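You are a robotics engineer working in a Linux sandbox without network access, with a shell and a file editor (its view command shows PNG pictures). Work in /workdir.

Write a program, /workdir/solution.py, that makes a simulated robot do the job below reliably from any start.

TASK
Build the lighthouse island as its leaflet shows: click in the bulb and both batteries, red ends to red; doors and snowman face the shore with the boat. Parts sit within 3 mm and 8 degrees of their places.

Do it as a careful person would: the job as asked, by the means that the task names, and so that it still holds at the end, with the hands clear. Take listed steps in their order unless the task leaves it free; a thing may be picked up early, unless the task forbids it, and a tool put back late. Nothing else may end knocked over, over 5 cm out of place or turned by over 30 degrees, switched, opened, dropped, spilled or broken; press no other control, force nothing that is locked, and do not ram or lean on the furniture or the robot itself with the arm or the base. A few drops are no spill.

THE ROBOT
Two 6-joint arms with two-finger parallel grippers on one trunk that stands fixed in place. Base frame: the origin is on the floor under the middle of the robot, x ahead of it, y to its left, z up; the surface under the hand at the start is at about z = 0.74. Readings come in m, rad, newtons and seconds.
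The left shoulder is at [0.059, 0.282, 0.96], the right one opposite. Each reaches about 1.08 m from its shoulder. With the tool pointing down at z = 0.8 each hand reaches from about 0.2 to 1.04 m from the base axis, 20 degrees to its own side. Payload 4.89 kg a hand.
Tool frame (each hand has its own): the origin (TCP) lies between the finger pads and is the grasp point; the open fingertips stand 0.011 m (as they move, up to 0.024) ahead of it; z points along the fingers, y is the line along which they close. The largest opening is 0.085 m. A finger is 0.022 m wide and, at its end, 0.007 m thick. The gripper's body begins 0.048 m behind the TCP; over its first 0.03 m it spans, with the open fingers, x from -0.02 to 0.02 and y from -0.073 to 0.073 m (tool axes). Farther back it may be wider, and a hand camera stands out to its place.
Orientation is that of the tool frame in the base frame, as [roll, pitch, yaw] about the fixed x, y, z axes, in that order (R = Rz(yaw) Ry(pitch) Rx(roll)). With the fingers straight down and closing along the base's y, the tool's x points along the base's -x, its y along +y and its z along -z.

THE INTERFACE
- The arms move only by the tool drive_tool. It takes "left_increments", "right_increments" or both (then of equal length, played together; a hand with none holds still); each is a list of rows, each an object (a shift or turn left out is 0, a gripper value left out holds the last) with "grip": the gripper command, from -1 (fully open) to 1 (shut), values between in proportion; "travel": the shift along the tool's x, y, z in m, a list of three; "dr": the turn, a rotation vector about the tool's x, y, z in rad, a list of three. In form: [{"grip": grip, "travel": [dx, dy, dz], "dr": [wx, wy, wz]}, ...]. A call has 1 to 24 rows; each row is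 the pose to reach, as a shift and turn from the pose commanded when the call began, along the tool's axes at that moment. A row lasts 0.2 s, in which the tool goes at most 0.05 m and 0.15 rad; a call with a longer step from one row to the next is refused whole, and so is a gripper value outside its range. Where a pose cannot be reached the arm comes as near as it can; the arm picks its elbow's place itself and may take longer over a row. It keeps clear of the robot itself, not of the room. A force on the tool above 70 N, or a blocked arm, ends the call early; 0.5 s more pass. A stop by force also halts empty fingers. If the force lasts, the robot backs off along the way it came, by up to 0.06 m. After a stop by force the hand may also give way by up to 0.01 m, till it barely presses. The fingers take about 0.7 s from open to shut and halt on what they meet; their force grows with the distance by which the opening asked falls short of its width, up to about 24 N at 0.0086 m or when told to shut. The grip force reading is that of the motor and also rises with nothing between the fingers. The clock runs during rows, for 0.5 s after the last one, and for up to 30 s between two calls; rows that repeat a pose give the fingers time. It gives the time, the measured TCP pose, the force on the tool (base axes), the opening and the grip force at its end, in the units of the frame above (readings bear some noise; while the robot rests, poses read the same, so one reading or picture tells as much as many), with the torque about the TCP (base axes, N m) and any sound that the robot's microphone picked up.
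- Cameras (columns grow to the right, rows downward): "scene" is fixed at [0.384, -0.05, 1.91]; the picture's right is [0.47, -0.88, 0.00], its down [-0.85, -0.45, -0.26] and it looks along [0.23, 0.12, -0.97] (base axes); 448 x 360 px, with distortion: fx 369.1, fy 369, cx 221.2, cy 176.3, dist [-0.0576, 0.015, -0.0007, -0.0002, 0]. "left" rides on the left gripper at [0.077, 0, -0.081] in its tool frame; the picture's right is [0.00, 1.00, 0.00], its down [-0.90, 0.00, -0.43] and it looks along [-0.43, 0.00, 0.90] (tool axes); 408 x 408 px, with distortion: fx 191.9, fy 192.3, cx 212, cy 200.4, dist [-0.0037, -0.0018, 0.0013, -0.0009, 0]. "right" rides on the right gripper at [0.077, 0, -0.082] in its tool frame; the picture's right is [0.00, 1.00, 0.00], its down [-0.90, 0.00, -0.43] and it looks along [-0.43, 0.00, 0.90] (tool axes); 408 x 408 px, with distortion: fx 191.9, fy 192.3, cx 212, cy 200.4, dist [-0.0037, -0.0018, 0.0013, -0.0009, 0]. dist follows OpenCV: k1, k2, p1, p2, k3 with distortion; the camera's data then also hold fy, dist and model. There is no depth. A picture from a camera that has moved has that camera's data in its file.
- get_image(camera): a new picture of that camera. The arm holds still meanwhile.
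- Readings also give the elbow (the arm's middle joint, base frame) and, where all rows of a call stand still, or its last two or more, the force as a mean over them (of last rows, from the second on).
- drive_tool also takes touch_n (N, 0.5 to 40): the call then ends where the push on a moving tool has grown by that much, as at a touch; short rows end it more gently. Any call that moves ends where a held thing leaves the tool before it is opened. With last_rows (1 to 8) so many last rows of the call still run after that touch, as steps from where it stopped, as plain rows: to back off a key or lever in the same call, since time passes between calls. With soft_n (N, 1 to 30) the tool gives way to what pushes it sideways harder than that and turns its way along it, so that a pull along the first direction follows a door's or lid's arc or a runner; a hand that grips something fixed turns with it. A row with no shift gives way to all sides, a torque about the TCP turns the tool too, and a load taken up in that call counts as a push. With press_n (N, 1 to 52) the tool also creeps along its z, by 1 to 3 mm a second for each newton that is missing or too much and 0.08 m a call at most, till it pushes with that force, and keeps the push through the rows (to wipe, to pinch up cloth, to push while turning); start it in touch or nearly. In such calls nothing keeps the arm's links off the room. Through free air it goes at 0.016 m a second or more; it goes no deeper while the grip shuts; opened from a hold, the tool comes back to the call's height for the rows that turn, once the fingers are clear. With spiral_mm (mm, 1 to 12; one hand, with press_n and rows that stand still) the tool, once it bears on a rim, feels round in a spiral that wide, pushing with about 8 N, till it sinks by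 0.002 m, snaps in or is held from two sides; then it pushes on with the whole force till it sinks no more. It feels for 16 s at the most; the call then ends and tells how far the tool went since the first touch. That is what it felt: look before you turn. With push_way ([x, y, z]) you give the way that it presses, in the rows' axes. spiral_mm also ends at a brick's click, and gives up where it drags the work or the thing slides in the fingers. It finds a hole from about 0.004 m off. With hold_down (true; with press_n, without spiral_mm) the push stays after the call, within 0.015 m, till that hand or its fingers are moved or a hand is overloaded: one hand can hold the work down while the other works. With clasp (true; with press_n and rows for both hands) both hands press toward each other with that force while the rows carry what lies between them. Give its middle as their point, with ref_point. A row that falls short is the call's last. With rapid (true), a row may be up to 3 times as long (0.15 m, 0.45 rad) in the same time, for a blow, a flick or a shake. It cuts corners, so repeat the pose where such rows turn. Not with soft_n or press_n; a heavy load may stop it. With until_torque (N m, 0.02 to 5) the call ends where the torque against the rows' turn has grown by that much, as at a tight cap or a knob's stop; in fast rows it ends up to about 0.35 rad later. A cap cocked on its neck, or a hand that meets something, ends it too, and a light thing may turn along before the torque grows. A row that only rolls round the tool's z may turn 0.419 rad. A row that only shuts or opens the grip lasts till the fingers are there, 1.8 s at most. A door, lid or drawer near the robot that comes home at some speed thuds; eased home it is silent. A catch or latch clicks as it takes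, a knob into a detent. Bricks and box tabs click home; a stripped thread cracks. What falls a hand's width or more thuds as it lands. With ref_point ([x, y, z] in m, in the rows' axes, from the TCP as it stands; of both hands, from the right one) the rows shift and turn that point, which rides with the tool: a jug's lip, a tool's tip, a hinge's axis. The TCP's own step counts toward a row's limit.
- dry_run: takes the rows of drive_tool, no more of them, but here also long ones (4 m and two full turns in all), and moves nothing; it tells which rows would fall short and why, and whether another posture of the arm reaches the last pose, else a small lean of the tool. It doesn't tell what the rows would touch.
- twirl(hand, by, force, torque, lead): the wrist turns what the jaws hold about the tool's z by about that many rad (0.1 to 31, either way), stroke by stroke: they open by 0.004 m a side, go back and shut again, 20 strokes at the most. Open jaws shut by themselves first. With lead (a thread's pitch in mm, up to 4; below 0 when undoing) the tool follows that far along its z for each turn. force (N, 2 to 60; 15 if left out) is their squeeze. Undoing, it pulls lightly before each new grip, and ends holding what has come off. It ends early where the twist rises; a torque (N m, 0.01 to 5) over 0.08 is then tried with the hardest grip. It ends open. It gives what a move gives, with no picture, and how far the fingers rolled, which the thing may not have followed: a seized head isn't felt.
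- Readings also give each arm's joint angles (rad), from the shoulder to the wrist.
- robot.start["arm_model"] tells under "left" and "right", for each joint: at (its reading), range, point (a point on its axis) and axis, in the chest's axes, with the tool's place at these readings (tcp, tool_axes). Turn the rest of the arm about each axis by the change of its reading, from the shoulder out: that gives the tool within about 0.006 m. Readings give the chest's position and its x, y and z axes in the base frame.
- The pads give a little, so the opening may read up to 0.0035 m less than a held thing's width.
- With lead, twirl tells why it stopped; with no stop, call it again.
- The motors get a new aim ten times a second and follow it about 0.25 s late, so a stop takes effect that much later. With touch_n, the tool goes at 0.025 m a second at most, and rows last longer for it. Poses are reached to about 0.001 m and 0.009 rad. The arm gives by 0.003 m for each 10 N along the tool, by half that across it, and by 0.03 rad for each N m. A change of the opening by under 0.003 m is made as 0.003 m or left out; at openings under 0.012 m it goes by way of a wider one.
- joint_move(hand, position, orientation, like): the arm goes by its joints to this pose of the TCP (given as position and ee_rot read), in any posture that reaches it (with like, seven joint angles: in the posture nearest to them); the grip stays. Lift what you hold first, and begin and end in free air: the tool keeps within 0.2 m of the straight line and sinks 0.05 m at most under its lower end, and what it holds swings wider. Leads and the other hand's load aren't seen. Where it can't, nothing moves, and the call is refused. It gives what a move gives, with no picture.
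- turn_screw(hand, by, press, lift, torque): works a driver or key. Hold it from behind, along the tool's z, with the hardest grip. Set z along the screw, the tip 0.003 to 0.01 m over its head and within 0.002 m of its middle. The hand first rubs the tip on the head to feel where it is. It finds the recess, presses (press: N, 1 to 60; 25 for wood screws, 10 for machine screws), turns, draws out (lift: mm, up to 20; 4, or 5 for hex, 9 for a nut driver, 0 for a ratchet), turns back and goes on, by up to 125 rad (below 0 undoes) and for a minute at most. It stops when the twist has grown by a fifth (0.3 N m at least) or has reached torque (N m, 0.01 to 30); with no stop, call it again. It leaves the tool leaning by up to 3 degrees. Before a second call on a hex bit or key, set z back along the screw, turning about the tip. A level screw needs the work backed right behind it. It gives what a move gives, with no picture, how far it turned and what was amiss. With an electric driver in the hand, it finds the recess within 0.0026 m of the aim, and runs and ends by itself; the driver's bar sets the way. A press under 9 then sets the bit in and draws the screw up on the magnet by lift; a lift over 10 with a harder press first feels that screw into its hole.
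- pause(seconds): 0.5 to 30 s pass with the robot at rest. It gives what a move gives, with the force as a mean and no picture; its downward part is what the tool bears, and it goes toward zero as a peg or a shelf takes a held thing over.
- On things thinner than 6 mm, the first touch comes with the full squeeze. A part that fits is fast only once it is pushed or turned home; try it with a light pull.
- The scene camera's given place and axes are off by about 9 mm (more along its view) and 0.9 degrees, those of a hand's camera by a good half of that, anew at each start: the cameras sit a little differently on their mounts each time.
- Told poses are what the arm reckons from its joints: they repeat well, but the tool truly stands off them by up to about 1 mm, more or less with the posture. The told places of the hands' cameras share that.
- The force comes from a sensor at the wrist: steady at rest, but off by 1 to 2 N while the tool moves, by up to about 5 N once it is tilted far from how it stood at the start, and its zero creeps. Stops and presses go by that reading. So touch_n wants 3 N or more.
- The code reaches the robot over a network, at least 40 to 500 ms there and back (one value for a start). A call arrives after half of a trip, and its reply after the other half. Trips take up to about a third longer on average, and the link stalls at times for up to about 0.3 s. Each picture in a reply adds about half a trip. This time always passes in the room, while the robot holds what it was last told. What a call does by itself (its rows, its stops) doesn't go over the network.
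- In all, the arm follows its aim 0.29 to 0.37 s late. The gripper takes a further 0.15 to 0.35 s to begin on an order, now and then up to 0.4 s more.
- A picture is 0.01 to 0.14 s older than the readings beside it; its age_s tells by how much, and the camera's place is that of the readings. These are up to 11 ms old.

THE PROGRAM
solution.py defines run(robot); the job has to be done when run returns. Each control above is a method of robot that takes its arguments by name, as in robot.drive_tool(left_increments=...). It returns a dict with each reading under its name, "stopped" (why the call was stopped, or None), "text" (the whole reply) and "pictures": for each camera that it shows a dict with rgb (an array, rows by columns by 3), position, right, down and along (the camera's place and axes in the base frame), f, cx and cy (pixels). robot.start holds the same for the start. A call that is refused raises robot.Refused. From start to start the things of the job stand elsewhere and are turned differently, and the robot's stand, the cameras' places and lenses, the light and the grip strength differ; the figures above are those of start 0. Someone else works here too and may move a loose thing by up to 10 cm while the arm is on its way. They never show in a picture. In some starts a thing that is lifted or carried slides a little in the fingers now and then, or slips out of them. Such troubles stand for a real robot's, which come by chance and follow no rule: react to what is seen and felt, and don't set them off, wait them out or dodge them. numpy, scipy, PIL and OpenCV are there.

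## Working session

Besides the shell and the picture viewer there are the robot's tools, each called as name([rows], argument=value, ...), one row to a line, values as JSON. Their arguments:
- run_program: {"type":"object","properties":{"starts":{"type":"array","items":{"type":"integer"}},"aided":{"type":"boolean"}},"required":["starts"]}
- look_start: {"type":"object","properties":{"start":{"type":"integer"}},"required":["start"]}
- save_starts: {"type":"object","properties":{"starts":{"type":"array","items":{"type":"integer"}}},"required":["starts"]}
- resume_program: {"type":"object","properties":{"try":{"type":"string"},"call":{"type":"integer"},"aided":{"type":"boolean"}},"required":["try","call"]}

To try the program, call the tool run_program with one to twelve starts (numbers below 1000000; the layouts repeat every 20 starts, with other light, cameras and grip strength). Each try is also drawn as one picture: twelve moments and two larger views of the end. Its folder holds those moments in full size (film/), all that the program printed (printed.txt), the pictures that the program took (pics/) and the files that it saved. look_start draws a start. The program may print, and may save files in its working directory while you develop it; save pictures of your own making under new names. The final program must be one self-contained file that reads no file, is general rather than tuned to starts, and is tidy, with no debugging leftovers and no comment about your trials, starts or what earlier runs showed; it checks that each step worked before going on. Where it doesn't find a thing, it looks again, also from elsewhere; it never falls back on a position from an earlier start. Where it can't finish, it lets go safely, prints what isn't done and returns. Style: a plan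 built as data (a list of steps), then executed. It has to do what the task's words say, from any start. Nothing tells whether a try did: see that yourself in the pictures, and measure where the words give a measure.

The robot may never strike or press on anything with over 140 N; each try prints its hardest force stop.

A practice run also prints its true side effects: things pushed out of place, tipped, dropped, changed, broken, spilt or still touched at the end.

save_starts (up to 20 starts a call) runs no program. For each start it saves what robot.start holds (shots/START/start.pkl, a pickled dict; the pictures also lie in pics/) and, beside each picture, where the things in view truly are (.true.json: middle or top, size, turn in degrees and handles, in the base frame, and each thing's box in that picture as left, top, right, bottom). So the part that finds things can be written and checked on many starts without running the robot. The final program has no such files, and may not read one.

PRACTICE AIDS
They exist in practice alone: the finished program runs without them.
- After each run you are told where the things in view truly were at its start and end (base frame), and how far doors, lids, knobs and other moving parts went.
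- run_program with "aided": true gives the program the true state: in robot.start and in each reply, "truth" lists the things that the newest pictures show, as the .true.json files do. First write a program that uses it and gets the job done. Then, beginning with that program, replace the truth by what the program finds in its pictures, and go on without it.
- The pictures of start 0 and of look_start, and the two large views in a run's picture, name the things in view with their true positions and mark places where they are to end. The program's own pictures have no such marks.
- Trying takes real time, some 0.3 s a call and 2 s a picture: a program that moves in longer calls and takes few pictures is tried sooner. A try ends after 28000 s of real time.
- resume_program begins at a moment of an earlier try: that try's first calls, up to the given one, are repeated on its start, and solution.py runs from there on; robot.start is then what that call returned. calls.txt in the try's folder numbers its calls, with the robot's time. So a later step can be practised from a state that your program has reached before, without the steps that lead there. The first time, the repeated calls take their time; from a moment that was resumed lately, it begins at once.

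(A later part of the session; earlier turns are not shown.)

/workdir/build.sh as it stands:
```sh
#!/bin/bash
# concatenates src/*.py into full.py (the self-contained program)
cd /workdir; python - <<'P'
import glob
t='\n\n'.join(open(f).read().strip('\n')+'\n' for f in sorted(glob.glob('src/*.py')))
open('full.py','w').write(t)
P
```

```bash
cd /workdir && sed -n 1,330p src/g_job.py
```

```text
# ---------------------------------------------------------------- the plan

# Where a part that lands on a rim is tried next, in mm along and across the camera's line of sight.
ALONG_FIRST = ((0, 0), (-1.3, 0), (1.3, 0), (0, 1.2), (0, -1.2), (-2.6, 0), (2.6, 0),
               (1.5, 1.6), (-1.5, -1.6), (1.5, -1.6), (-1.5, 1.6), (3.9, 0), (-3.9, 0))
ACROSS_FIRST = ((0, 0), (0, 1.2), (0, -1.2), (1.3, 0), (-1.3, 0), (0, 2.3), (0, -2.3),
                (1.5, 1.6), (-1.5, -1.6), (1.5, -1.6), (-1.5, 1.6), (2.6, 0), (-2.6, 0))


@dataclass(frozen=True, eq=False)
class Step:
    """A part, its place on the island, and the step it stands on.

    One that clicks in first rests `proud` above its place. From `drop` above that, a part glides home by itself."""
    name: str
    kind: Kind
    at: tuple
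    on: str = None
    proud: float = 0
    drop: float = 3.2 * MM
    nudges: tuple = ALONG_FIRST
    gently: bool = False

    @property
    def seat(self):
        return frame(np.array(self.at) * MM)

    @property
    def turns(self):
        count = 1 if self.kind.front else self.kind.symmetry or 24
        return np.arange(count) * 2 * np.pi / count


# The island's x runs toward the palms and its -y toward the shore with the boat.
# A part in its seat has its door or face to -y, and its red end or bow to +x.
PLAN = [
    Step("back battery", BATTERY, (21.4, 42.5, 36.8), proud=5.5 * MM, gently=True),
    Step("front battery", BATTERY, (21.4, 13.5, 36.8), proud=5.5 * MM, gently=True),
    Step("cottage", COTTAGE, (22, 28, 24)),
    Step("roof", ROOF, (22, 28, 55), on="cottage"),
    Step("widest ring", WIDEST, (-85, 18, 24)),
    Step("wide ring", WIDE, (-85, 18, 50), on="widest ring"),
    Step("medium ring", MEDIUM, (-85, 18, 76), on="wide ring"),
    Step("narrow ring", NARROW, (-85, 18, 102), on="medium ring"),
    Step("narrowest ring", NARROWEST, (-85, 18, 128), on="narrow ring"),
    Step("gallery", GALLERY, (-85, 18, 154), on="narrowest ring"),
    Step("bulb", BULB, (-85, 18, 166), on="gallery", proud=2 * MM, drop=2.4 * MM),
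    Step("pane", PANE, (-85, 18, 166), on="gallery"),
    Step("dome", DOME, (-85, 18, 195), on="pane"),
    Step("back palm trunk", TRUNK, (106, 36, 24)),
    Step("front palm trunk", TRUNK, (100, -38, 24)),
    Step("back palm crown", CROWN, (106, 36, 88), on="back palm trunk"),
    Step("front palm crown", CROWN, (100, -38, 88), on="front palm trunk"),
    Step("snowman", SNOWMAN, (-80, -46, 24)),
    Step("boat", BOAT, (0, -46, 24), drop=4.4 * MM, nudges=ACROSS_FIRST, gently=True),
]
STEPS = {step.name: step for step in PLAN}

# Places from which the table is first looked over, three pictures at a time: x, y and the tool's lean.
OVERVIEWS = [((0.52, 0.08, 0), (0.7, 0.16, 15), (0.7, -0.04, 15)),
             ((0.44, -0.08, 0), (0.62, -0.16, 15), (0.62, 0.28, 15))]

# Lines of sight past the fingers and their load, in the tool frame, the best first: ahead, and for a level hand aside.
AHEAD = np.array([far * unit((slant, 0, 1)) for far in (0.14, 0.165, 0.19, 0.23, 0.28) for slant in (-0.22, -0.4, 0)])
ASIDE = np.array([far * unit((slant, aside * side, 1)) for far in (0.165, 0.19, 0.23)
                  for slant, aside in ((-0.85, 0.6), (-0.65, 0.45), (-0.4, 0.2)) for side in (1, -1)])


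# ---------------------------------------------------------------- looking

class Lookout:
    """Keeps the bench true to what the hands' cameras see."""

    def __init__(self, robot):
        self.hands = [Hand(robot, name) for name in ("left", "right")]
        self.active = self.hands[0]
        self.bench = Bench()

    def park(self, hand):
        place = tool_pose((0.36, 0.52 * hand.side, TABLE + 0.29), 0)
        if gap(hand.tool, place) > 0.02:
            hand.travel(place, self.bench.relief())

    def use(self, hand):
        """Only one hand is over the work at a time."""
        for other in self.hands:
            if other is not hand:
                self.park(other)
        self.active = hand
        return hand

    def look_at(self, target, distance, hands=None, **choices):
        """A picture of the target from the handiest hand that can take one, or None."""
        relief = self.bench.relief()
        nearest = sorted(self.hands, key=lambda h: -h.side * target[1] - 0.15 * (h is self.active))
        for hand in hands or nearest:
            pose = hand.vantage(target, distance, relief, **choices)
            if pose is not None:
                self.use(hand).travel(pose, relief, OPEN)
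                return hand.look()
        return None

    def look_down(self, places):
        """Pictures from high over the places."""
        views = []
        for x, y, lean in places:
            self.active.travel(tool_pose((x, y, TABLE + 0.31), 0, lean * DEG), self.bench.relief())
            views.append(self.active.look())
        return views

    def survey(self):
        """Finds the leaflet, the island and the parts, and how each camera sits."""
        bench, views = self.bench, []
        for places in OVERVIEWS:
            self.use(self.hands[0])
            views += self.look_down(places)
            score, bench.leaflet = find_leaflet(views[-2:])
            places = [view.on_level([pixel], TABLE)[0] for view in views[-3:]
                      for pixel in seeds(view, "sand", 6)[:2]]
            trace("leaflet score", score)  # dev
            if score > 0.6 and places:
                bench.island = find_island(views[-3:], places, np.arange(12) * 30 * DEG)
                if self.calibrate(self.hands[0]):
                    break
        else:
            raise Missing("the island and its leaflet are not to be seen")
        self.sweep(half_table(1), self.hands[:1])
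        if not self.calibrate(self.use(self.hands[1])):
            raise Missing("the right camera does not find the island")
        self.sweep(half_table(-1), self.hands[1:])
        bench.widen()
        for thing in bench.loose:
            thing.trusted = thing.score > 0.45

    def calibrate(self, hand):
        """Measures the camera's mount on the island; tells whether all pictures then agree."""
        bench = self.bench
        for _ in range(3):
            middle = apply(bench.island, (0, 0, SAND - TABLE))
            views = [self.look_at(middle, distance, [hand], leans=(lean, lean - 10, lean + 10),
                                  yaws=(yaw + np.array([0, 15, -15, 30, -30])) * DEG)
                     for yaw, lean, distance in ((0, -20, 0.26), (90, 0, 0.22), (0, 25, 0.22), (-90, -5, 0.2))]
            views = [view for view in views if view]
            if len(views) > 1:
                mount, island = calibrate(views, bench.island)
                scores = [firm_support(view, ISLAND.mesh, island) for view in views]
                trace("mount", hand.name, untwist(mount) / MM, np.array(scores))  # dev
                if min(scores) > 0.35:
                    hand.mount, bench.island = mount, island
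                    return True
            self.recover_island()
        return False

    def follow_island(self, views, covers=()):
        """Follows the island in close pictures, or looks for it anew; tells whether it has stayed about in place."""
        bench = self.bench
        covers = [*covers, *bench.buildings()]
        starts = [bench.island @ frame(2.5 * MM * way) for way in (0 * UP, *np.eye(3)[:2], *-np.eye(3)[:2])]
        island = max((refine(ISLAND.mesh, start, views, (0.003, 0.003, 0, 0, 0, 0.02), covers) for start in starts),
                     key=lambda pose: support(views[0], ISLAND.mesh, pose, covers))
        score = firm_support(views[0], ISLAND.mesh, island, covers)
        trace("island", (island - bench.island)[:2, 3] / MM, (yaw_of(island) - yaw_of(bench.island)) / DEG, score)  # dev
        if score > 0.32:
            bench.island = island
        return score > 0.32 or self.recover_island() < 4 * MM

    def recover_island(self):
        """Looks for the island round its last place; tells how far it has moved."""
        bench, before = self.bench, self.bench.island
        x, y = min(before[0, 3], 0.72) - 0.04, before[1, 3]
        views = self.look_down([(x, y - 0.05, 0), (x, y + 0.05, 0)])
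        found = []
        for turn in (0, 30, -30, 60, -60, 180):
            island = find_island(views, [before[:3, 3]], yaw_of(before) + (turn + np.array([-10, 10])) * DEG)
            covers = [(step.kind.mesh, island @ pose) for step, pose in bench.built.items()]
            island = refine(ISLAND.mesh, island, views, (0.01, 0.01, 0, 0, 0, 0.05), covers, (7, 5, 4, 3, 2, 1.5))
            found.append((np.mean([firm_support(view, ISLAND.mesh, island, covers) for view in views]), island))
            if found[-1][0] > 0.5:
                break
        score, island = max(found, key=lambda f: f[0])
        trace("island anew", score, (island - before)[:2, 3] / MM, wrap(yaw_of(island) - yaw_of(before)) / DEG)  # dev
        if score > 0.25:
            bench.island = island
        return gap(bench.island, before) + 0.1 * abs(wrap(yaw_of(bench.island) - yaw_of(before)))

    def sweep(self, places, hands=None, fallen=False, stray=None, heading=0):
        """Looks at the places one by one."""
        for x, y, *_ in places:
            for back in (0, 0.04, 0.08, 0.12, 0.16):
                view = self.look_at(np.array([x - back, y, TABLE]), 0.28, hands,
                                    yaws=(heading + np.array([0, 15, -15])) * DEG)
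                if view:
                    self.bench.notice(view, fallen, stray)
                    break

    def places(self):
        """Places from which pictures cover the whole work area, the handiest first."""
        near, side = self.active.tool[:2, 3], self.active.side
        return sorted([self.bench.island[:2, 3], *half_table(1), *half_table(-1), *NEAR_RIM],
                      key=lambda place: np.linalg.norm(place - near) + (place[1] * side < -0.1))

    def study(self, sighting):
        """Looks at a doubtful sighting from three sides, and notes what really lies there."""
        bench, middle = self.bench, apply(sighting.pose, sighting.kind.mesh.middle)
        views = [self.look_at(middle, 0.17, leans=(15, 25, 5, -8), yaws=(heading + np.arange(-45, 46, 15)) * DEG)
                 for heading in np.array([-120, 0, 120]) + 60 * (len(bench.mistaken) % 2)]
        views = [view for view in views if view]
        thing = identify(views, sighting, bench.bodies(sighting)) if views else sighting
        trace("study", thing.kind.name, len(views), thing.kind.rests.index(thing.rest), thing.spot[:3, 3], angle_between(thing.spot[:3, 2], UP) / DEG, thing.score)  # dev
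        self.studied(sighting, views, thing)  # dev
        bench.loose = [other for other in bench.loose if other is not sighting]
        bench.hints = [other for other in bench.hints if not other.overlaps(sighting)]
        if thing.score > bench.LIKELY:
            bench.add([replace(thing, trusted=True)])
        else:
            bench.mistaken.append(sighting)

    def studied(self, *a): pass  # dev
    def find(self, step):
        """The step's part. While one of its kind is lacking, it is looked for from three sides, and on its seat."""
        kind, bench = step.kind, self.bench
        searches = [(place, heading) for heading in (0, 90, -90) for place in self.places()]
        seat = [Thing(kind, kind.upright, bench.island @ step.seat @ inverse(kind.upright.pose), 0)]
        while True:
            thing, lacking = bench.nearest(kind), kind in bench.lacking(0)
            if thing and not thing.trusted and thing.score < bench.PLAIN:
                self.study(thing)
            elif lacking and bench.hint(kind):
                self.study(bench.hint(kind))
            elif lacking and searches:
                place, heading = searches.pop(0)
                self.sweep([place], fallen=True, heading=heading)
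            elif lacking and seat:
                self.study(seat.pop())
            elif thing:
                return thing
            else:
                raise Missing(f"no {kind.name} is to be seen")

    def refind(self, view, thing):
        """The thing as a close picture shows it; trouble if it is no longer there or lies another way."""
        kind, rest, starts = thing.kind, thing.rest, [thing]
        if not len(kind.mesh.hoops) and not thing.askew:
            spot = settle([view], kind, rest, thing.spot, 0.012, 15 * DEG * bool(rest.turns))[1]
            starts.append(replace(thing, spot=spot))
        again = max((sharpen([view], start, self.bench.bodies(thing), (6, 4, 3, 2, 1.5, 1.5)) for start in starts),
                    key=lambda t: t.score)
        trace("refind", kind.name, again.score, (again.spot - thing.spot)[:2, 3] / MM, wrap(yaw_of(again.spot) - yaw_of(thing.spot)) / DEG)  # dev
        self.bench.forget(thing)
        if again.score < max(0.25, 0.55 * thing.score):
            raise Trouble(f"the {kind.name} is not as it was seen", thing.spot[:3, 3])
        again.faced &= gap(again.spot, thing.spot) < 5 * MM
        again.trusted = True
        self.bench.add([again])
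        return again

    def face(self, thing):
        """The thing with its door or face found, if that shows from a side that a camera can get to."""
        kind, found = thing.kind, None
        sides, unseen = list(DEGREES[::15]), kind.alike.astype(float)
        while sides:
            gains = np.maximum(np.cos(DEGREES - np.array(sides)[:, None]) - 0.81, 0) @ unseen
            if not gains.any():
                break
            headings = yaw_of(thing.spot) + np.array(sides) + 90 * DEG
            k = np.argmax(np.where(gains, 0.15 * gains - abs(wrap(headings - yaw_of(self.active.tool))) / 4, -9))
            side = sides.pop(k)
            view = self.look_at(thing.spot[:3, 3] + 0.02 * UP, 0.14, leans=(30, 20, 40, 12),
                                yaws=headings[k] + np.array([0, -10, 10]) * DEG)
            if view is None:
                continue
            thing = self.refind(view, thing)
            turn, clarity, in_view = find_front(view, kind, thing.pose, self.bench.bodies(thing))
            unseen[in_view] = 0
            found = turn if clarity > kind.front.sure else found
            if clarity > 0.5 and not kind.symmetry and abs(wrap(turn - side)) > 25 * DEG:
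                unseen[round(turn / DEG)] = 500
            elif clarity > kind.front.sure:
                break
        if found is not None:
            thing.spot, thing.faced = thing.spot @ frame(yaw=found), True
        return thing

    def find_built(self, step, views, covers=()):
        """The pose of a built part in the pictures, and how well it shows."""
        mesh, due = step.kind.mesh, self.bench.island @ self.bench.built[step]
        covers = [*covers, *self.bench.buildings(step)]
        ranges = np.array((0.004, 0.004, 0.002 * (len(views) > 1), 0, 0, 0.05 * bool(step.kind.symmetry)))
        poses = [refine(mesh, pose, views, ranges / 2, covers)
                 for pose in (due, *locate(views[0], mesh, due, due, ranges, covers))]
        scores = [np.mean([support(view, mesh, pose, covers) for view in views]) for pose in poses]
        return poses[np.argmax(scores)], max(scores)

    def find_seat(self, step, views, covers):
        """Where the part goes: on its place, within the play of the part under it. None if the island has moved."""
        bench = self.bench
        if step.on is None:
            return bench.island @ step.seat if self.follow_island(views, covers) else None
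        seat, under = bench.island @ step.seat, STEPS[step.on]
        pose, score = self.find_built(under, views, covers)
        trace("under", (inverse(bench.island) @ pose - under.seat)[:3, 3] / MM, score)  # dev
        if score < 0.3:
            if self.recover_island() > 2 * MM:
                return None
            bench.doubted.add(under)
            raise Trouble(f"the {under.name} is not where it was", seat[:3, 3])
        off = (seat - pose)[:3, 3] * (1, 1, 0)
        place = pose[:3, 3] + unit(off) * min(np.linalg.norm(off), 0.6 * MM * (not step.proud))
        return frame(place + (step.at[2] - under.at[2]) * MM * UP, yaw=yaw_of(pose if under.kind.symmetry else seat))


# ---------------------------------------------------------------- handling

class Builder(Lookout):
    def pick(self, route):
        """Takes the part as a picture from over it shows it, and measures how it sits in the fingers."""
        hand, grip, thing, kind = self.use(route.hand), route.grip, route.thing, route.thing.kind
        opening = min(grip.width * MM + route.slack, OPEN)
        grasp = levelled(thing.spot @ route.grasp)
        height = apply(thing.pose, kind.mesh.points)[:, 2].max() - apply(grasp, (0, 0, tip_length(opening)))[2]
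        hand.tried.append(grasp)
        hand.travel(shifted(grasp, (height + 0.022) * UP), self.bench.relief(), opening)
        faced, thing = thing.faced, self.refind(hand.look(), thing)
        if faced and not thing.faced:
            raise Trouble(f"the {kind.name} has been moved")
        grasp = levelled(thing.spot @ route.grasp)
        hand.drive(hand.line(shifted(grasp, (height + 0.012) * UP), grasp), touch_n=7)
        self.bench.forget(thing)
        if gap(hand.tool, grasp) > (0.002 if hand.stopped and not thing.askew else 0.004):
            hand.withdraw()
```

```bash
cd /workdir && sed -n 331,640p src/g_job.py; cat dev_main.py; cat dr.sh; cat seg.sh
```

```text
            raise Trouble(f"the fingers met something beside the {kind.name}", grasp[:3, 3])
        hand.set_opening(0)
        trace("gripped", kind.name, hand.opening / MM, (hand.tool - grasp)[:3, 3] / MM, hand.force)  # dev
        if not -grip.give < hand.opening / MM - grip.width < 4:
            hand.set_opening(max(opening, hand.opening + 4 * MM))
            hand.arrive(hand.line(shifted(grasp, (height + 0.03) * UP)))
            raise Trouble(f"the fingers missed the {kind.name}", grasp[:3, 3])
        view = hand.look()
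        spot = grasp @ inverse(route.grasp)
        along = frame(spot[:3, 3], yaw=yaw_of(view.tool))
        pose = shifted(spot @ thing.rest.pose, along[:3, 1] * ((view.tool - along)[:3, 3] @ along[:3, 1]))
        before = pose  # dev
        spread = (0.002, 0.0005, 0.002 * thing.askew, 0, 0.05 * thing.askew, 0.02 * bool(thing.rest.turns))
        pose = refine(kind.mesh, pose, [view], spread, pivot=along)
        trace("held", untwist(inverse(along) @ pose @ inverse(before) @ along)[[0, 1, 5]] / (MM, MM, DEG), support(view, kind.mesh, pose))  # dev
        hand.load = Load(thing, hand.opening, inverse(view.tool) @ pose, view.traced(kind.mesh, pose))

    def follow_load(self, hand, view):
        """Follows a load that has slid in the fingers; tells whether it has not turned in them."""
        load = hand.load
        mesh, due = load.thing.kind.mesh, view.tool @ load.pose
        steady = max(view.agreement(load.outline), support(view, mesh, due))
        trace("load", steady)  # dev
        if steady > 0.55:
            return True
        pivot = frame(apply(view.tool, (0, 0, 0.012)), yaw=yaw_of(view.tool))
        sunk = [pose for pose in locate(view, mesh, due, pivot, (0.0005, 0, 0.012, 0, 0, 0)) if pose[2, 3] < due[2, 3]]
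        turned = [pose for pose in locate(view, mesh, due, pivot, (0.006, 0, 0.012, 0, 0.5, 0))
                  if np.linalg.norm(untwist(inverse(due) @ pose)[3:]) > 5 * DEG]
        gains = [support(view, mesh, pose) - steady - doubt
                 for poses, doubt in ((sunk, 0.18), (turned, 0.36)) for pose in poses]
        if max(gains, default=0) <= 0:
            return steady > 0.18 and abs(hand.opening - load.width) < 2 * MM
        best = int(np.argmax(gains))
        pose = (sunk + turned)[best]
        trace("  SLID", gains[best], untwist(inverse(pivot) @ pose @ inverse(due) @ pivot)[[0, 2, 4]] / (MM, MM, DEG))  # dev
        load.pose, load.outline = inverse(view.tool) @ pose, view.traced(mesh, pose)
        return best < len(sunk)

    def carry(self, hand, goal):
        """Brings the load to where the camera sees both it and its goal. A level hand looks from two places."""
        relief, tool, views = self.bench.relief(), goal @ inverse(hand.load.pose), []
        sights = ASIDE if is_level(tool) else AHEAD
        stands = np.array([shifted(tool, goal[:3, 3] - target) for target in apply(tool, LENS[:3, 3] + sights)])
        costs = hand.costs(stands, relief, hand.cloud()) + np.linspace(0, 10, len(stands))
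        while np.isfinite(costs.min()) and len(views) < 1 + is_level(tool):
            best = costs.argmin()
            hand.travel(stands[best], relief)
            views.insert(0, hand.look())
            angles = angle_between(sights, sights[best])
            costs += np.where(angles > 5 * DEG, -8 * angles, np.inf)
        return views

    def put_down(self, hand, *goals):
        """Sets the load down on bare table, in the goal pose if it can and else the way it lay, and looks at it."""
        load, relief = hand.load, self.bench.relief()
        kind, rest = load.thing.kind, load.thing.rest

        def tool_for(pose):
            tool = pose @ inverse(load.pose)
            return shifted(tool, max(0, TABLE + MM - apply(tool, hand.cloud())[:, 2].min()) * UP)

        def poses():
            yield from goals
            for spot in self.bench.free_spots(hand.tool[:3, 3])[:8]:
                turned = [spot @ frame(yaw=yaw) @ rest.pose for yaw in DEGREES[::30]]
                tools = np.array([tool_for(each) for each in turned])
                costs = hand.costs(tools, relief, hand.cloud()) + 0.3 * hand.turning(tools)
                if np.isfinite(costs.min()):
                    yield turned[costs.argmin()]

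        for count, pose in enumerate(poses()):
            views, place = self.carry(hand, pose), apply(pose, kind.mesh.middle)
            if views and (count > 3 or is_bare(views[0], place, [(kind.mesh, views[0].tool @ load.pose)])):
                steady = self.follow_load(hand, views[0])
                hand.approach(shifted(tool_for(pose), (0.02 if steady else 0.045) * UP), relief)
                hand.lower(shifted(tool_for(pose), -0.007 * UP), gently=True)
                trace("put down", kind.name, place[:2], (hand.tool - tool_for(pose))[2, 3] / MM, lean_of(hand.tool) / DEG, hand.force)  # dev
                hand.look()  # dev
                hand.let_go(SLACK)
                hand.withdraw()
                spot = pose @ inverse(rest.pose)
                if spot[2, 2] > 0.9999:
                    self.bench.add([Thing(kind, rest, spot, 0.4)])
                self.sweep([place], fallen=True)
                return
            self.bench.shunned.append(frame(place))
        raise Trouble(f"there is no room to put the {kind.name} down")

    def restage(self, thing, suits):
        """Moves the thing to a free spot, turned so that it suits; tells whether it could."""
        relief = self.bench.relief(thing)
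        for spot in self.bench.free_spots(thing.spot[:3, 3])[:8]:
            turned = [replace(thing, spot=spot @ frame(yaw=yaw)) for yaw in DEGREES[::30]]
            found = list(routes(self.hands, thing, thing.rest.grips, [t.pose for t in turned if suits(t)], relief))
            if found:
                route = min(found, key=lambda r: r.cost)
                trace("restage", thing.kind.name, route.hand.name, route.cost, spot[:2, 3])  # dev
                self.pick(route)
                self.put_down(route.hand, route.goal)
                return True
        return False

    def take_aim(self, step, route, turn):
        """Brings the load before its seat, and finds that in a picture of both."""
        hand, load, bench = route.hand, route.hand.load, self.bench
        for _ in range(3):
            views = self.carry(hand, bench.island @ step.seat @ turn)
            if not views:
                raise Trouble(f"the place for the {step.name} cannot be seen")
            if not self.follow_load(hand, views[0]):
                raise Trouble(f"the {step.name} has turned in the fingers")
            seat = self.find_seat(step, views, [(step.kind.mesh, view.tool @ load.pose) for view in views])
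            if seat is not None:
                return seat @ turn
            tool = shifted(bench.island @ step.seat @ turn @ inverse(load.pose), step.proud * UP)
            if np.isinf(hand.costs(tool[None], bench.relief(), jaw_cloud(route.grip, RELEASE))[0]):
                break
        raise Trouble("the island has been moved")

    def set_in(self, step, route):
        """Lowers the load into its seat. From a rim it is tried again close by; from anything higher, aimed anew."""
        hand, load, bench, seat = route.hand, route.hand.load, self.bench, None
        turn = frame(yaw=yaw_of(route.goal) - yaw_of(bench.island))
        for _ in range(4):
            before, seat = seat, self.take_aim(step, route, turn)
            hand.clicked = False
            if before is None or gap(before, seat) > 1.5 * MM:
                nudges = iter(np.array(step.nudges) * MM)
            for k, nudge in enumerate(islice(nudges, 5)):
                goal = shifted(seat, frame(yaw=yaw_of(hand.tool))[:3, :2] @ nudge) @ inverse(load.pose)
                if k:
                    raised = shifted(hand.aim, 0.008 * UP)
                    hand.arrive(hand.line(raised, shifted(goal, (raised - goal)[2, 3] * UP)))
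                else:
                    hand.approach(shifted(goal, 0.022 * UP), bench.relief())
                hand.lower(shifted(goal, (step.proud - 2.5 * MM) * UP), step.gently)
                stop = hand.stopped  # dev
                view = hand.look()
                if not is_level(goal) and not self.follow_load(hand, view):
                    raise Trouble(f"the {step.name} has turned in the fingers")
                height = (view.tool @ load.pose - seat)[2, 3] - step.proud
                trace("set", step.name, k, height / MM, (view.tool - goal)[:2, 3] / MM, hand.force, bool(stop), hand.clicked, lean_of(goal) / DEG, nudge / MM)  # dev
                if height < step.drop:
                    hand.let_go(RELEASE + MM)
                    bench.built[step] = inverse(bench.island) @ seat
                    bench.doubted.add(step)
                    bench.unclicked = step if step.proud else None
                    return
                if height > 12 * MM:
                    break
        raise Trouble(f"the {step.name} does not go in")

    def press(self, step):
        """Presses the part with shut fingers till it has clicked."""
        hand, relief = self.active, self.bench.relief()
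        seat = self.bench.island @ self.bench.built[step]
        tips = np.array([*seat[:2, 3], apply(seat, step.kind.mesh.points)[:, 2].max() + tip_length(0)])
        tools = np.array([tool_pose(tips, yaw_of(seat) + yaw * DEG) for yaw in (0, 90, 180, 270)])
        costs = hand.costs(frame(0.008 * UP) @ tools, relief, hand.cloud(0)) + 0.3 * hand.turning(tools)
        tool = tools[costs.argmin()]
        hand.travel(shifted(tool, 0.04 * UP), relief)
        hand.look()  # dev
        hand.set_opening(0)
        hand.arrive(hand.line(shifted(tool, 0.012 * UP)))
        hand.lower(shifted(tool, -0.002 * UP), gently=True)
        trace("touch", (hand.tool - tool)[:3, 3] / MM, hand.force, hand.clicked)  # dev
        for force in (12, 20, 28):
            hand.drive([hand.aim] * 5, press_n=force)
            trace("press", (hand.tool - tool)[:3, 3] / MM, hand.force, hand.clicked)  # dev
            height = (hand.tool - tool)[2, 3]
            if hand.clicked or height < -4 * MM:
                break
        hand.aim = hand.tool
        hand.arrive(hand.line(shifted(tool, 0.035 * UP)))
        self.bench.unclicked = None
        if not hand.clicked:
            self.bench.loosen(step, shifted(seat, max(height, 0) * UP))
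            raise Trouble(f"the {step.name} does not click in")

    def fit(self, step):
        """One go at a step: it sets the part in, or else stands it up or moves things so that the next go can."""
        thing, bench = self.find(step), self.bench
        trace("thing", step.kind.rests.index(thing.rest), thing.spot[:3, 3], thing.score)  # dev
        unfaced = step.kind.front and not thing.faced and not thing.rest.onward
        if unfaced and not thing.askew:
            thing = self.face(thing)
            unfaced = not thing.faced
        relief, seat = bench.relief(thing), shifted(bench.island @ step.seat, step.proud * UP)
        goals = [seat @ frame(yaw=turn) for turn in step.turns if not unfaced]

        def ways(lying):
            if lying.rest.onward:
                return rightings(self.hands, lying, spots, relief)
            return [] if lying.askew else list(routes(self.hands, lying, lying.rest.finals, goals, relief))

        spots = bench.free_spots(thing.spot[:3, 3])[:3] if thing.rest.onward else []
        route = min(ways(thing), key=lambda r: r.cost + 0.5 * (r.hand is not self.active), default=None)
        if route:
            trace("route", route.hand.name, route.cost, yaw_of(route.thing.spot @ route.grasp) / DEG, lean_of(route.grasp) / DEG, angle_between(route.goal[:3, 2], UP) / DEG, route.slack / MM)  # dev
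            self.pick(route)
            if thing.rest.onward:
                self.put_down(route.hand, route.goal)
            else:
                self.set_in(step, route)
        elif not self.restage(thing, lambda lying: unfaced or ways(lying)):
            near = sorted((other for other in bench.loose if other is not thing), key=lambda t: gap(t.spot, thing.spot))
            if not any(gap(other.spot, thing.spot) < 0.1 and self.restage(other, bool) for other in near[:3]):
                bench.forget(thing)
                raise Trouble(f"the {step.kind.name} cannot be got at", thing.spot[:3, 3])

    def check(self, step):
        """Looks at a built part, from more sides if in doubt. One that is seen out of place counts as loose again."""
        bench, kind, wrong = self.bench, step.kind, 0
        for aside in (0, 70, -70):
            due = bench.island @ bench.built[step]
            heading = yaw_of(due) + (90 + aside / 4) * DEG if kind.front else yaw_of(self.active.tool) + aside * DEG
            view = self.look_at(apply(due, kind.mesh.middle), 0.16, leans=(20, 30, 10, 0),
                                yaws=heading + np.array([0, 15, -15, 30, -30]) * DEG)
            if view is None or (step.on is None and not self.follow_island([view])):
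                continue
            pose, score = self.find_built(step, [view])
            miss = untwist(inverse(bench.island @ bench.built[step]) @ pose)
            trace("check", step.name, miss[[0, 1, 5]] / (MM, MM, DEG), score)  # dev
            if score < 0.4:
                continue
            right = np.linalg.norm(miss[:2]) < (2.7 if kind.symmetry else 4) * MM and abs(miss[5]) < 4.5 * DEG
            if kind.front:
                turn, clarity, in_view = find_front(view, kind, pose, bench.buildings(step))
                if not in_view[0] and clarity < kind.front.sure:
                    continue
                right &= clarity > 0.35 and abs(turn) < 5 * DEG
            if right:
                bench.built[step] = inverse(bench.island) @ pose
                return
            wrong += 1
            if wrong > 1 and not step.proud:
                bench.loosen(step, pose)
                raise Trouble(f"the {step.name} is out of place")
        trace("CHECK FAILED")  # dev
        if self.recover_island() > 4 * MM:
            raise Trouble("the island has been moved")
        for place in self.places():
            self.sweep([place], fallen=True, stray=kind)
            strays = sum(thing.kind is kind and thing.score > bench.SURE for thing in bench.loose)
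            if strays > sum(other.kind is kind for other in PLAN if other not in bench.built):
                del bench.built[step]
                raise Trouble(f"the {step.name} has not stayed in its place", bench.island[:3, 3])

    def work(self):
        """Takes the steps in order, each till it is done and checked, and then checks the whole once more.

        After trouble it looks at what has changed."""
        bench, goes, places, changed = self.bench, Counter(), [], False
        while (bench.undone() or changed) and max(goes.values(), default=0) < 16:
            if not bench.undone():
                bench.doubt()
                changed = False
            step = bench.undone()[0]
            goes[step] += 1
            self.mark(step)  # dev
            try:
                if self.active.load:
                    self.put_down(self.active)
                while places:
                    self.sweep([places.pop()], fallen=True)
                if step not in bench.built:
                    changed = True
                    self.fit(step)
                elif step is bench.unclicked:
                    self.press(step)
                else:
                    self.check(step)
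                    bench.doubted.remove(step)
            except Missing:
                raise
            except Trouble as trouble:
                print(f"{step.name}: {trouble}")
                trace("TROUBLE", trouble)  # dev
                if trouble.place is not None:
                    places.append(trouble.place)

    def mark(self, step): pass  # dev
    def leave(self):
        """Puts down what is still held and takes both hands away from the work."""
        for hand in sorted(self.hands, key=lambda h: h is not self.active):
            try:
                if hand.load:
                    self.put_down(hand)
                self.park(hand)
            except Trouble as trouble:
                print(trouble)


def run(robot):
    builder = Builder(robot)
    robot.builder = builder  # dev
    try:
        builder.survey()
        trace("loose", [(t.kind.name, round(float(t.score), 2)) for t in builder.bench.loose])  # dev
        builder.work()
    except Trouble as trouble:
        print(trouble)
    builder.leave()
    left = [step.name for step in builder.bench.undone()]
    print("Not done: " + ", ".join(left) if left else "The lighthouse island is built.")
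import sys; sys.path.insert(0,'/workdir')
import full,numpy as np
from full import *
from devlog import *
MODE=open('/workdir/mode.txt').read().split()
TESTS=[('widest ring',95),('wide ring',150),('medium ring',150),('narrow ring',95),('narrowest ring',130),('gallery',130),('dome',110),('pane',85),
       ('back palm trunk',80),('snowman',85),('boat',75),('back palm crown',120),('back palm crown',125),('gallery',140)]
def tumble(b,name,tilt,rng):
    step=STEPS[name]; kind=step.kind; B=b.bench; thing=B.best(kind); relief=B.relief(thing)
    if thing is None or thing.rest.onward: return
    spots=B.free_spots(np.array([0.55,thing.spot[1,3]*0.6,TABLE]))[:2]; spin=90 if kind in(BOAT,ROOF) else 0
    for t in range(tilt,60,-10):
      for h in (0.005,0.015,0.03,0.045):
        goals=[s@frame((0,0,h),yaw=y)@tilted(kind.mesh,t,spin) for s in spots for y in rng.permutation(DEGREES[::30])[:6]]
        R=list(routes(b.hands,thing,thing.rest.grips,goals,relief))
        if R: break
      if R: break
    else: trace('TUMBLE none',name); return
    r=min(R,key=lambda r:r.cost); b.pick(r); hand=r.hand; tool=r.goal@inverse(hand.load.pose)
    b.carry(hand,r.goal); hand.travel(tool,B.relief()); trace('TUMBLE',name,t,h,r.goal[:2,3]); hand.let_go(0.03); hand.withdraw()
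    b.sweep([r.goal[:3,3]],fallen=True)
    for go in range(6):
        b.mark(step)
        try:
            if b.active.load: b.put_down(b.active)
            if kind in B.lacking(0):
                for p in b.places()[:3]:
                    if kind in B.lacking(0): b.sweep([p],fallen=True)
            if kind in B.lacking(0): trace('RESULT lost',name); return
            B.loose.sort(key=lambda t:-t.score-0.3*bool(t.rest.onward)); thing=B.best(kind)
            if not thing.rest.onward: trace('RESULT upright',name,go,thing.spot[:2,3],thing.score); return
            b.fit(step)
        except Trouble as e:
            trace('TROUBLE',e)
            if e.place is not None and not b.active.load: b.sweep([e.place],fallen=True)
    trace('RESULT gave up',name)
def run(robot):
    robot=Logged(robot); states={}; last=[None]
    full.print=lambda *a: (full.trace('PRINT',*a), print(*a) if str(a[0]).startswith(('Not done','The light')) else None)
    def mark(b,step):
        states.setdefault(step.name,(len(robot.log)-1,dump(b))); states['@%d'%(len(robot.log)-1)]=(len(robot.log)-1,dump(b))
        if step is not last[0]: full.trace('==',step.name,len(robot.log)-1)
        last[0]=step
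    aim=full.Builder.take_aim
    rng=np.random.default_rng(int(robot.start['pictures']['left']['rgb'].sum()) if 'left' in (robot.start.get('pictures') or {}) else int(time.time()))
    todo=set(rng.choice([s.name for s in full.PLAN],int(MODE[1]),replace=False))
    def dropping(b,step,route,turn):
        if step.name in todo and 'edge' in MODE:
            todo.remove(step.name); h=route.hand; relief=b.bench.relief(); mesh=step.kind.mesh
            for _ in range(200):
                O=octagon(0.137,0.072,0.027); k=rng.integers(8); e=O[k]+rng.uniform()*(O[(k+1)%8]-O[k])
                if rng.uniform()>np.linalg.norm(O[(k+1)%8]-O[k])/0.22: continue
                e=e+rng.uniform(-0.008,0.008,2) if rng.uniform()<0.7 else e*rng.uniform(0,0.9)
                p=apply(b.bench.island,(*e,0)); pose=h.tool@h.load.pose
                tool=shifted(h.tool,(p-apply(pose,mesh.middle))*(1,1,0)); pts=apply(tool,h.cloud())
                tool=shifted(tool,(relief.depths(pts,[8])[0].max()+rng.uniform(0.012,0.03))*UP)
                if apply(tool@h.load.pose,mesh.points)[:,2].min()<SAND+0.07 and np.isfinite(h.costs(tool[None],relief,h.cloud(OPEN),0.06)[0]):
                    h.travel(tool,relief); full.trace('DROP',step.name,p)
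                    load,h.load=h.load,None
                    h.drive([h.aim,h.aim],min(load.width+0.012,full.OPEN)); h.drive(h.line(shifted(h.aim,0.03*UP))); h.load=load
                    h.set_opening(0); break
        if step.name in todo:
            todo.remove(step.name); h=route.hand; relief=b.bench.relief()
            tool=route.goal@full.inverse(h.load.pose)
            legs=h.path(h.aim,full.shifted(tool,0.05*full.UP),relief,h.cloud())
            if legs:
                rows=[h.rows(l) for l in legs]; n=len(rows[0]); rows=rows[0]+rows[1]
                k=max(n,int(n+(len(rows)-n)*rng.uniform(0.0,1.0))-3)
                full.trace('DROP',step.name,rows[k][:3,3])
                load,h.load=h.load,None
                if k>20: h.drive(rows[:k-8]); rows=rows[k-8:]; k=8
                h.drive(rows[:k+4],min(load.width+0.008,full.OPEN),k); h.load=load
                h.set_opening(0)
        return aim(b,step,route,turn)
    def studied(b,sighting,views,thing):
        states['study%d'%(len(robot.log)-1)]=(len(robot.log)-1,dump(b,(b,sighting,len(views),thing)))
    full.Builder.studied=studied
    full.Builder.mark=mark; full.Builder.take_aim=dropping
    try:
        if MODE[0]=='tumble':
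            b=robot.builder=Builder(robot); b.survey()
            for k in rng.permutation(len(TESTS))[:int(MODE[2])]:
                b.mark(STEPS[TESTS[k][0]])
                try: tumble(b,*TESTS[k],rng)
                except Trouble as e:
                    trace('TROUBLE!',e)
                    if b.active.load: b.put_down(b.active)
        elif MODE[0]=='resume':
            D=pickle.load(open('/workdir/runs/%s/log.pkl'%MODE[2],'rb')); b=robot.builder=undump(D['states']['@'+MODE[3]][1],robot)
            keep=[s.name for s in full.PLAN].index(' '.join(MODE[4:])); plan=full.Bench.undone
            full.Bench.undone=lambda self: [s for s in plan(self) if full.PLAN.index(s)<=keep]
            try: b.work()
            except Trouble as e: print(e); full.trace('PRINT',e)
            b.leave(); print([s.name for s in b.bench.undone()])
        else: full.run(robot)
        states['end']=(len(robot.log)-1,dump(robot.builder))
    except Exception as e:
        print(repr(e)); full.trace(traceback.format_exc())
    finally: robot.save(states={k:v for k,v in states.items() if v}); full.Builder.take_aim=aim
#!/bin/bash
# dr.sh run : one line for each step with events
for d in runs/$(printf %03d $1)_start${2:-*}; do echo "-- ${d##*_}"; tr -s ' ' < $d/trace.txt | awk '/^ \[pic/{p=$2;next} /^==/{n=$0; sub(/ [0-9]+$/,"",n); if(n!=st){ if(ev) print substr(st,4) ":" l; l="";ev=0; st=n} next} /^DROP/{x=$0; sub(/.*\[/,"[",x); l=l" DROP"x"#"p; ev=1} /^thing/{z=$(NF-1); sub(/\]/,"",z); l=l" |r"$2(z>0.75?"S":"")" "$NF} /^study/{l=l" ST("int($(NF-1))"d,"$NF")";ev=1} /^restage/{l=l" RESTAGE";ev=1} /^ SLID/{l=l" SLID"$2; ev=1} /^set /&&!/ 0 -?[0-3]\.?[0-9]* \[/{l=l" s"; ev=1} /^TROUBLE|FAILED|anew|Error|^PRINT no /{x=$0; sub(/TROUBLE the /,"",x); if(x!~/slipped/||l!~/DROP[^|]*$/) l=l"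 <"x" #"p">"; ev=1} END{if(ev) print substr(st,4) ":" l}' | cut -c1-${3:-260} | head -${4:-16}; done
seg () 
{ 
    sed 's/^    \[pic \([0-9]*\) \(.\).*/#\1\2/' runs/$(printf %03d $1)_start$2/trace.txt | tr -s ' ' | awk '/^#/{printf "%s ",$0;next}{print}' | awk -v a=$3 -v b=$4 '{if(match($0,/#[0-9]+[lr] [^#]*$/)){p=substr($0,RSTART+1)+0}} p>=a&&p<=b' | cut -c1-170
}
```

```bash
cd /workdir && ./build.sh && cp dev_main.py solution.py && echo "job 0" > mode.txt && rm -rf src_v4 && cp -r src src_v4 && cat ev.sh
```

```text
#!/bin/bash
# ev.sh run : events of all starts
for d in runs/$(printf %03d $1)_start*; do echo "-- ${d##*_}"; awk '/^==/{st=$0;next} /^    \[pic/{p=$2;next} /TROUBLE|DROP|SLID|FAILED|NOT DONE|anew|restage|Error|^set .* [1-9][0-9]* -?[0-9]+\.[0-9]* \[/{ if($0!=last) print "  " substr(st,4) " #" p ": " $0; last=$0}' $d/trace.txt | tr -s ' ' | cut -c1-130 | head -${2:-14}; done
```

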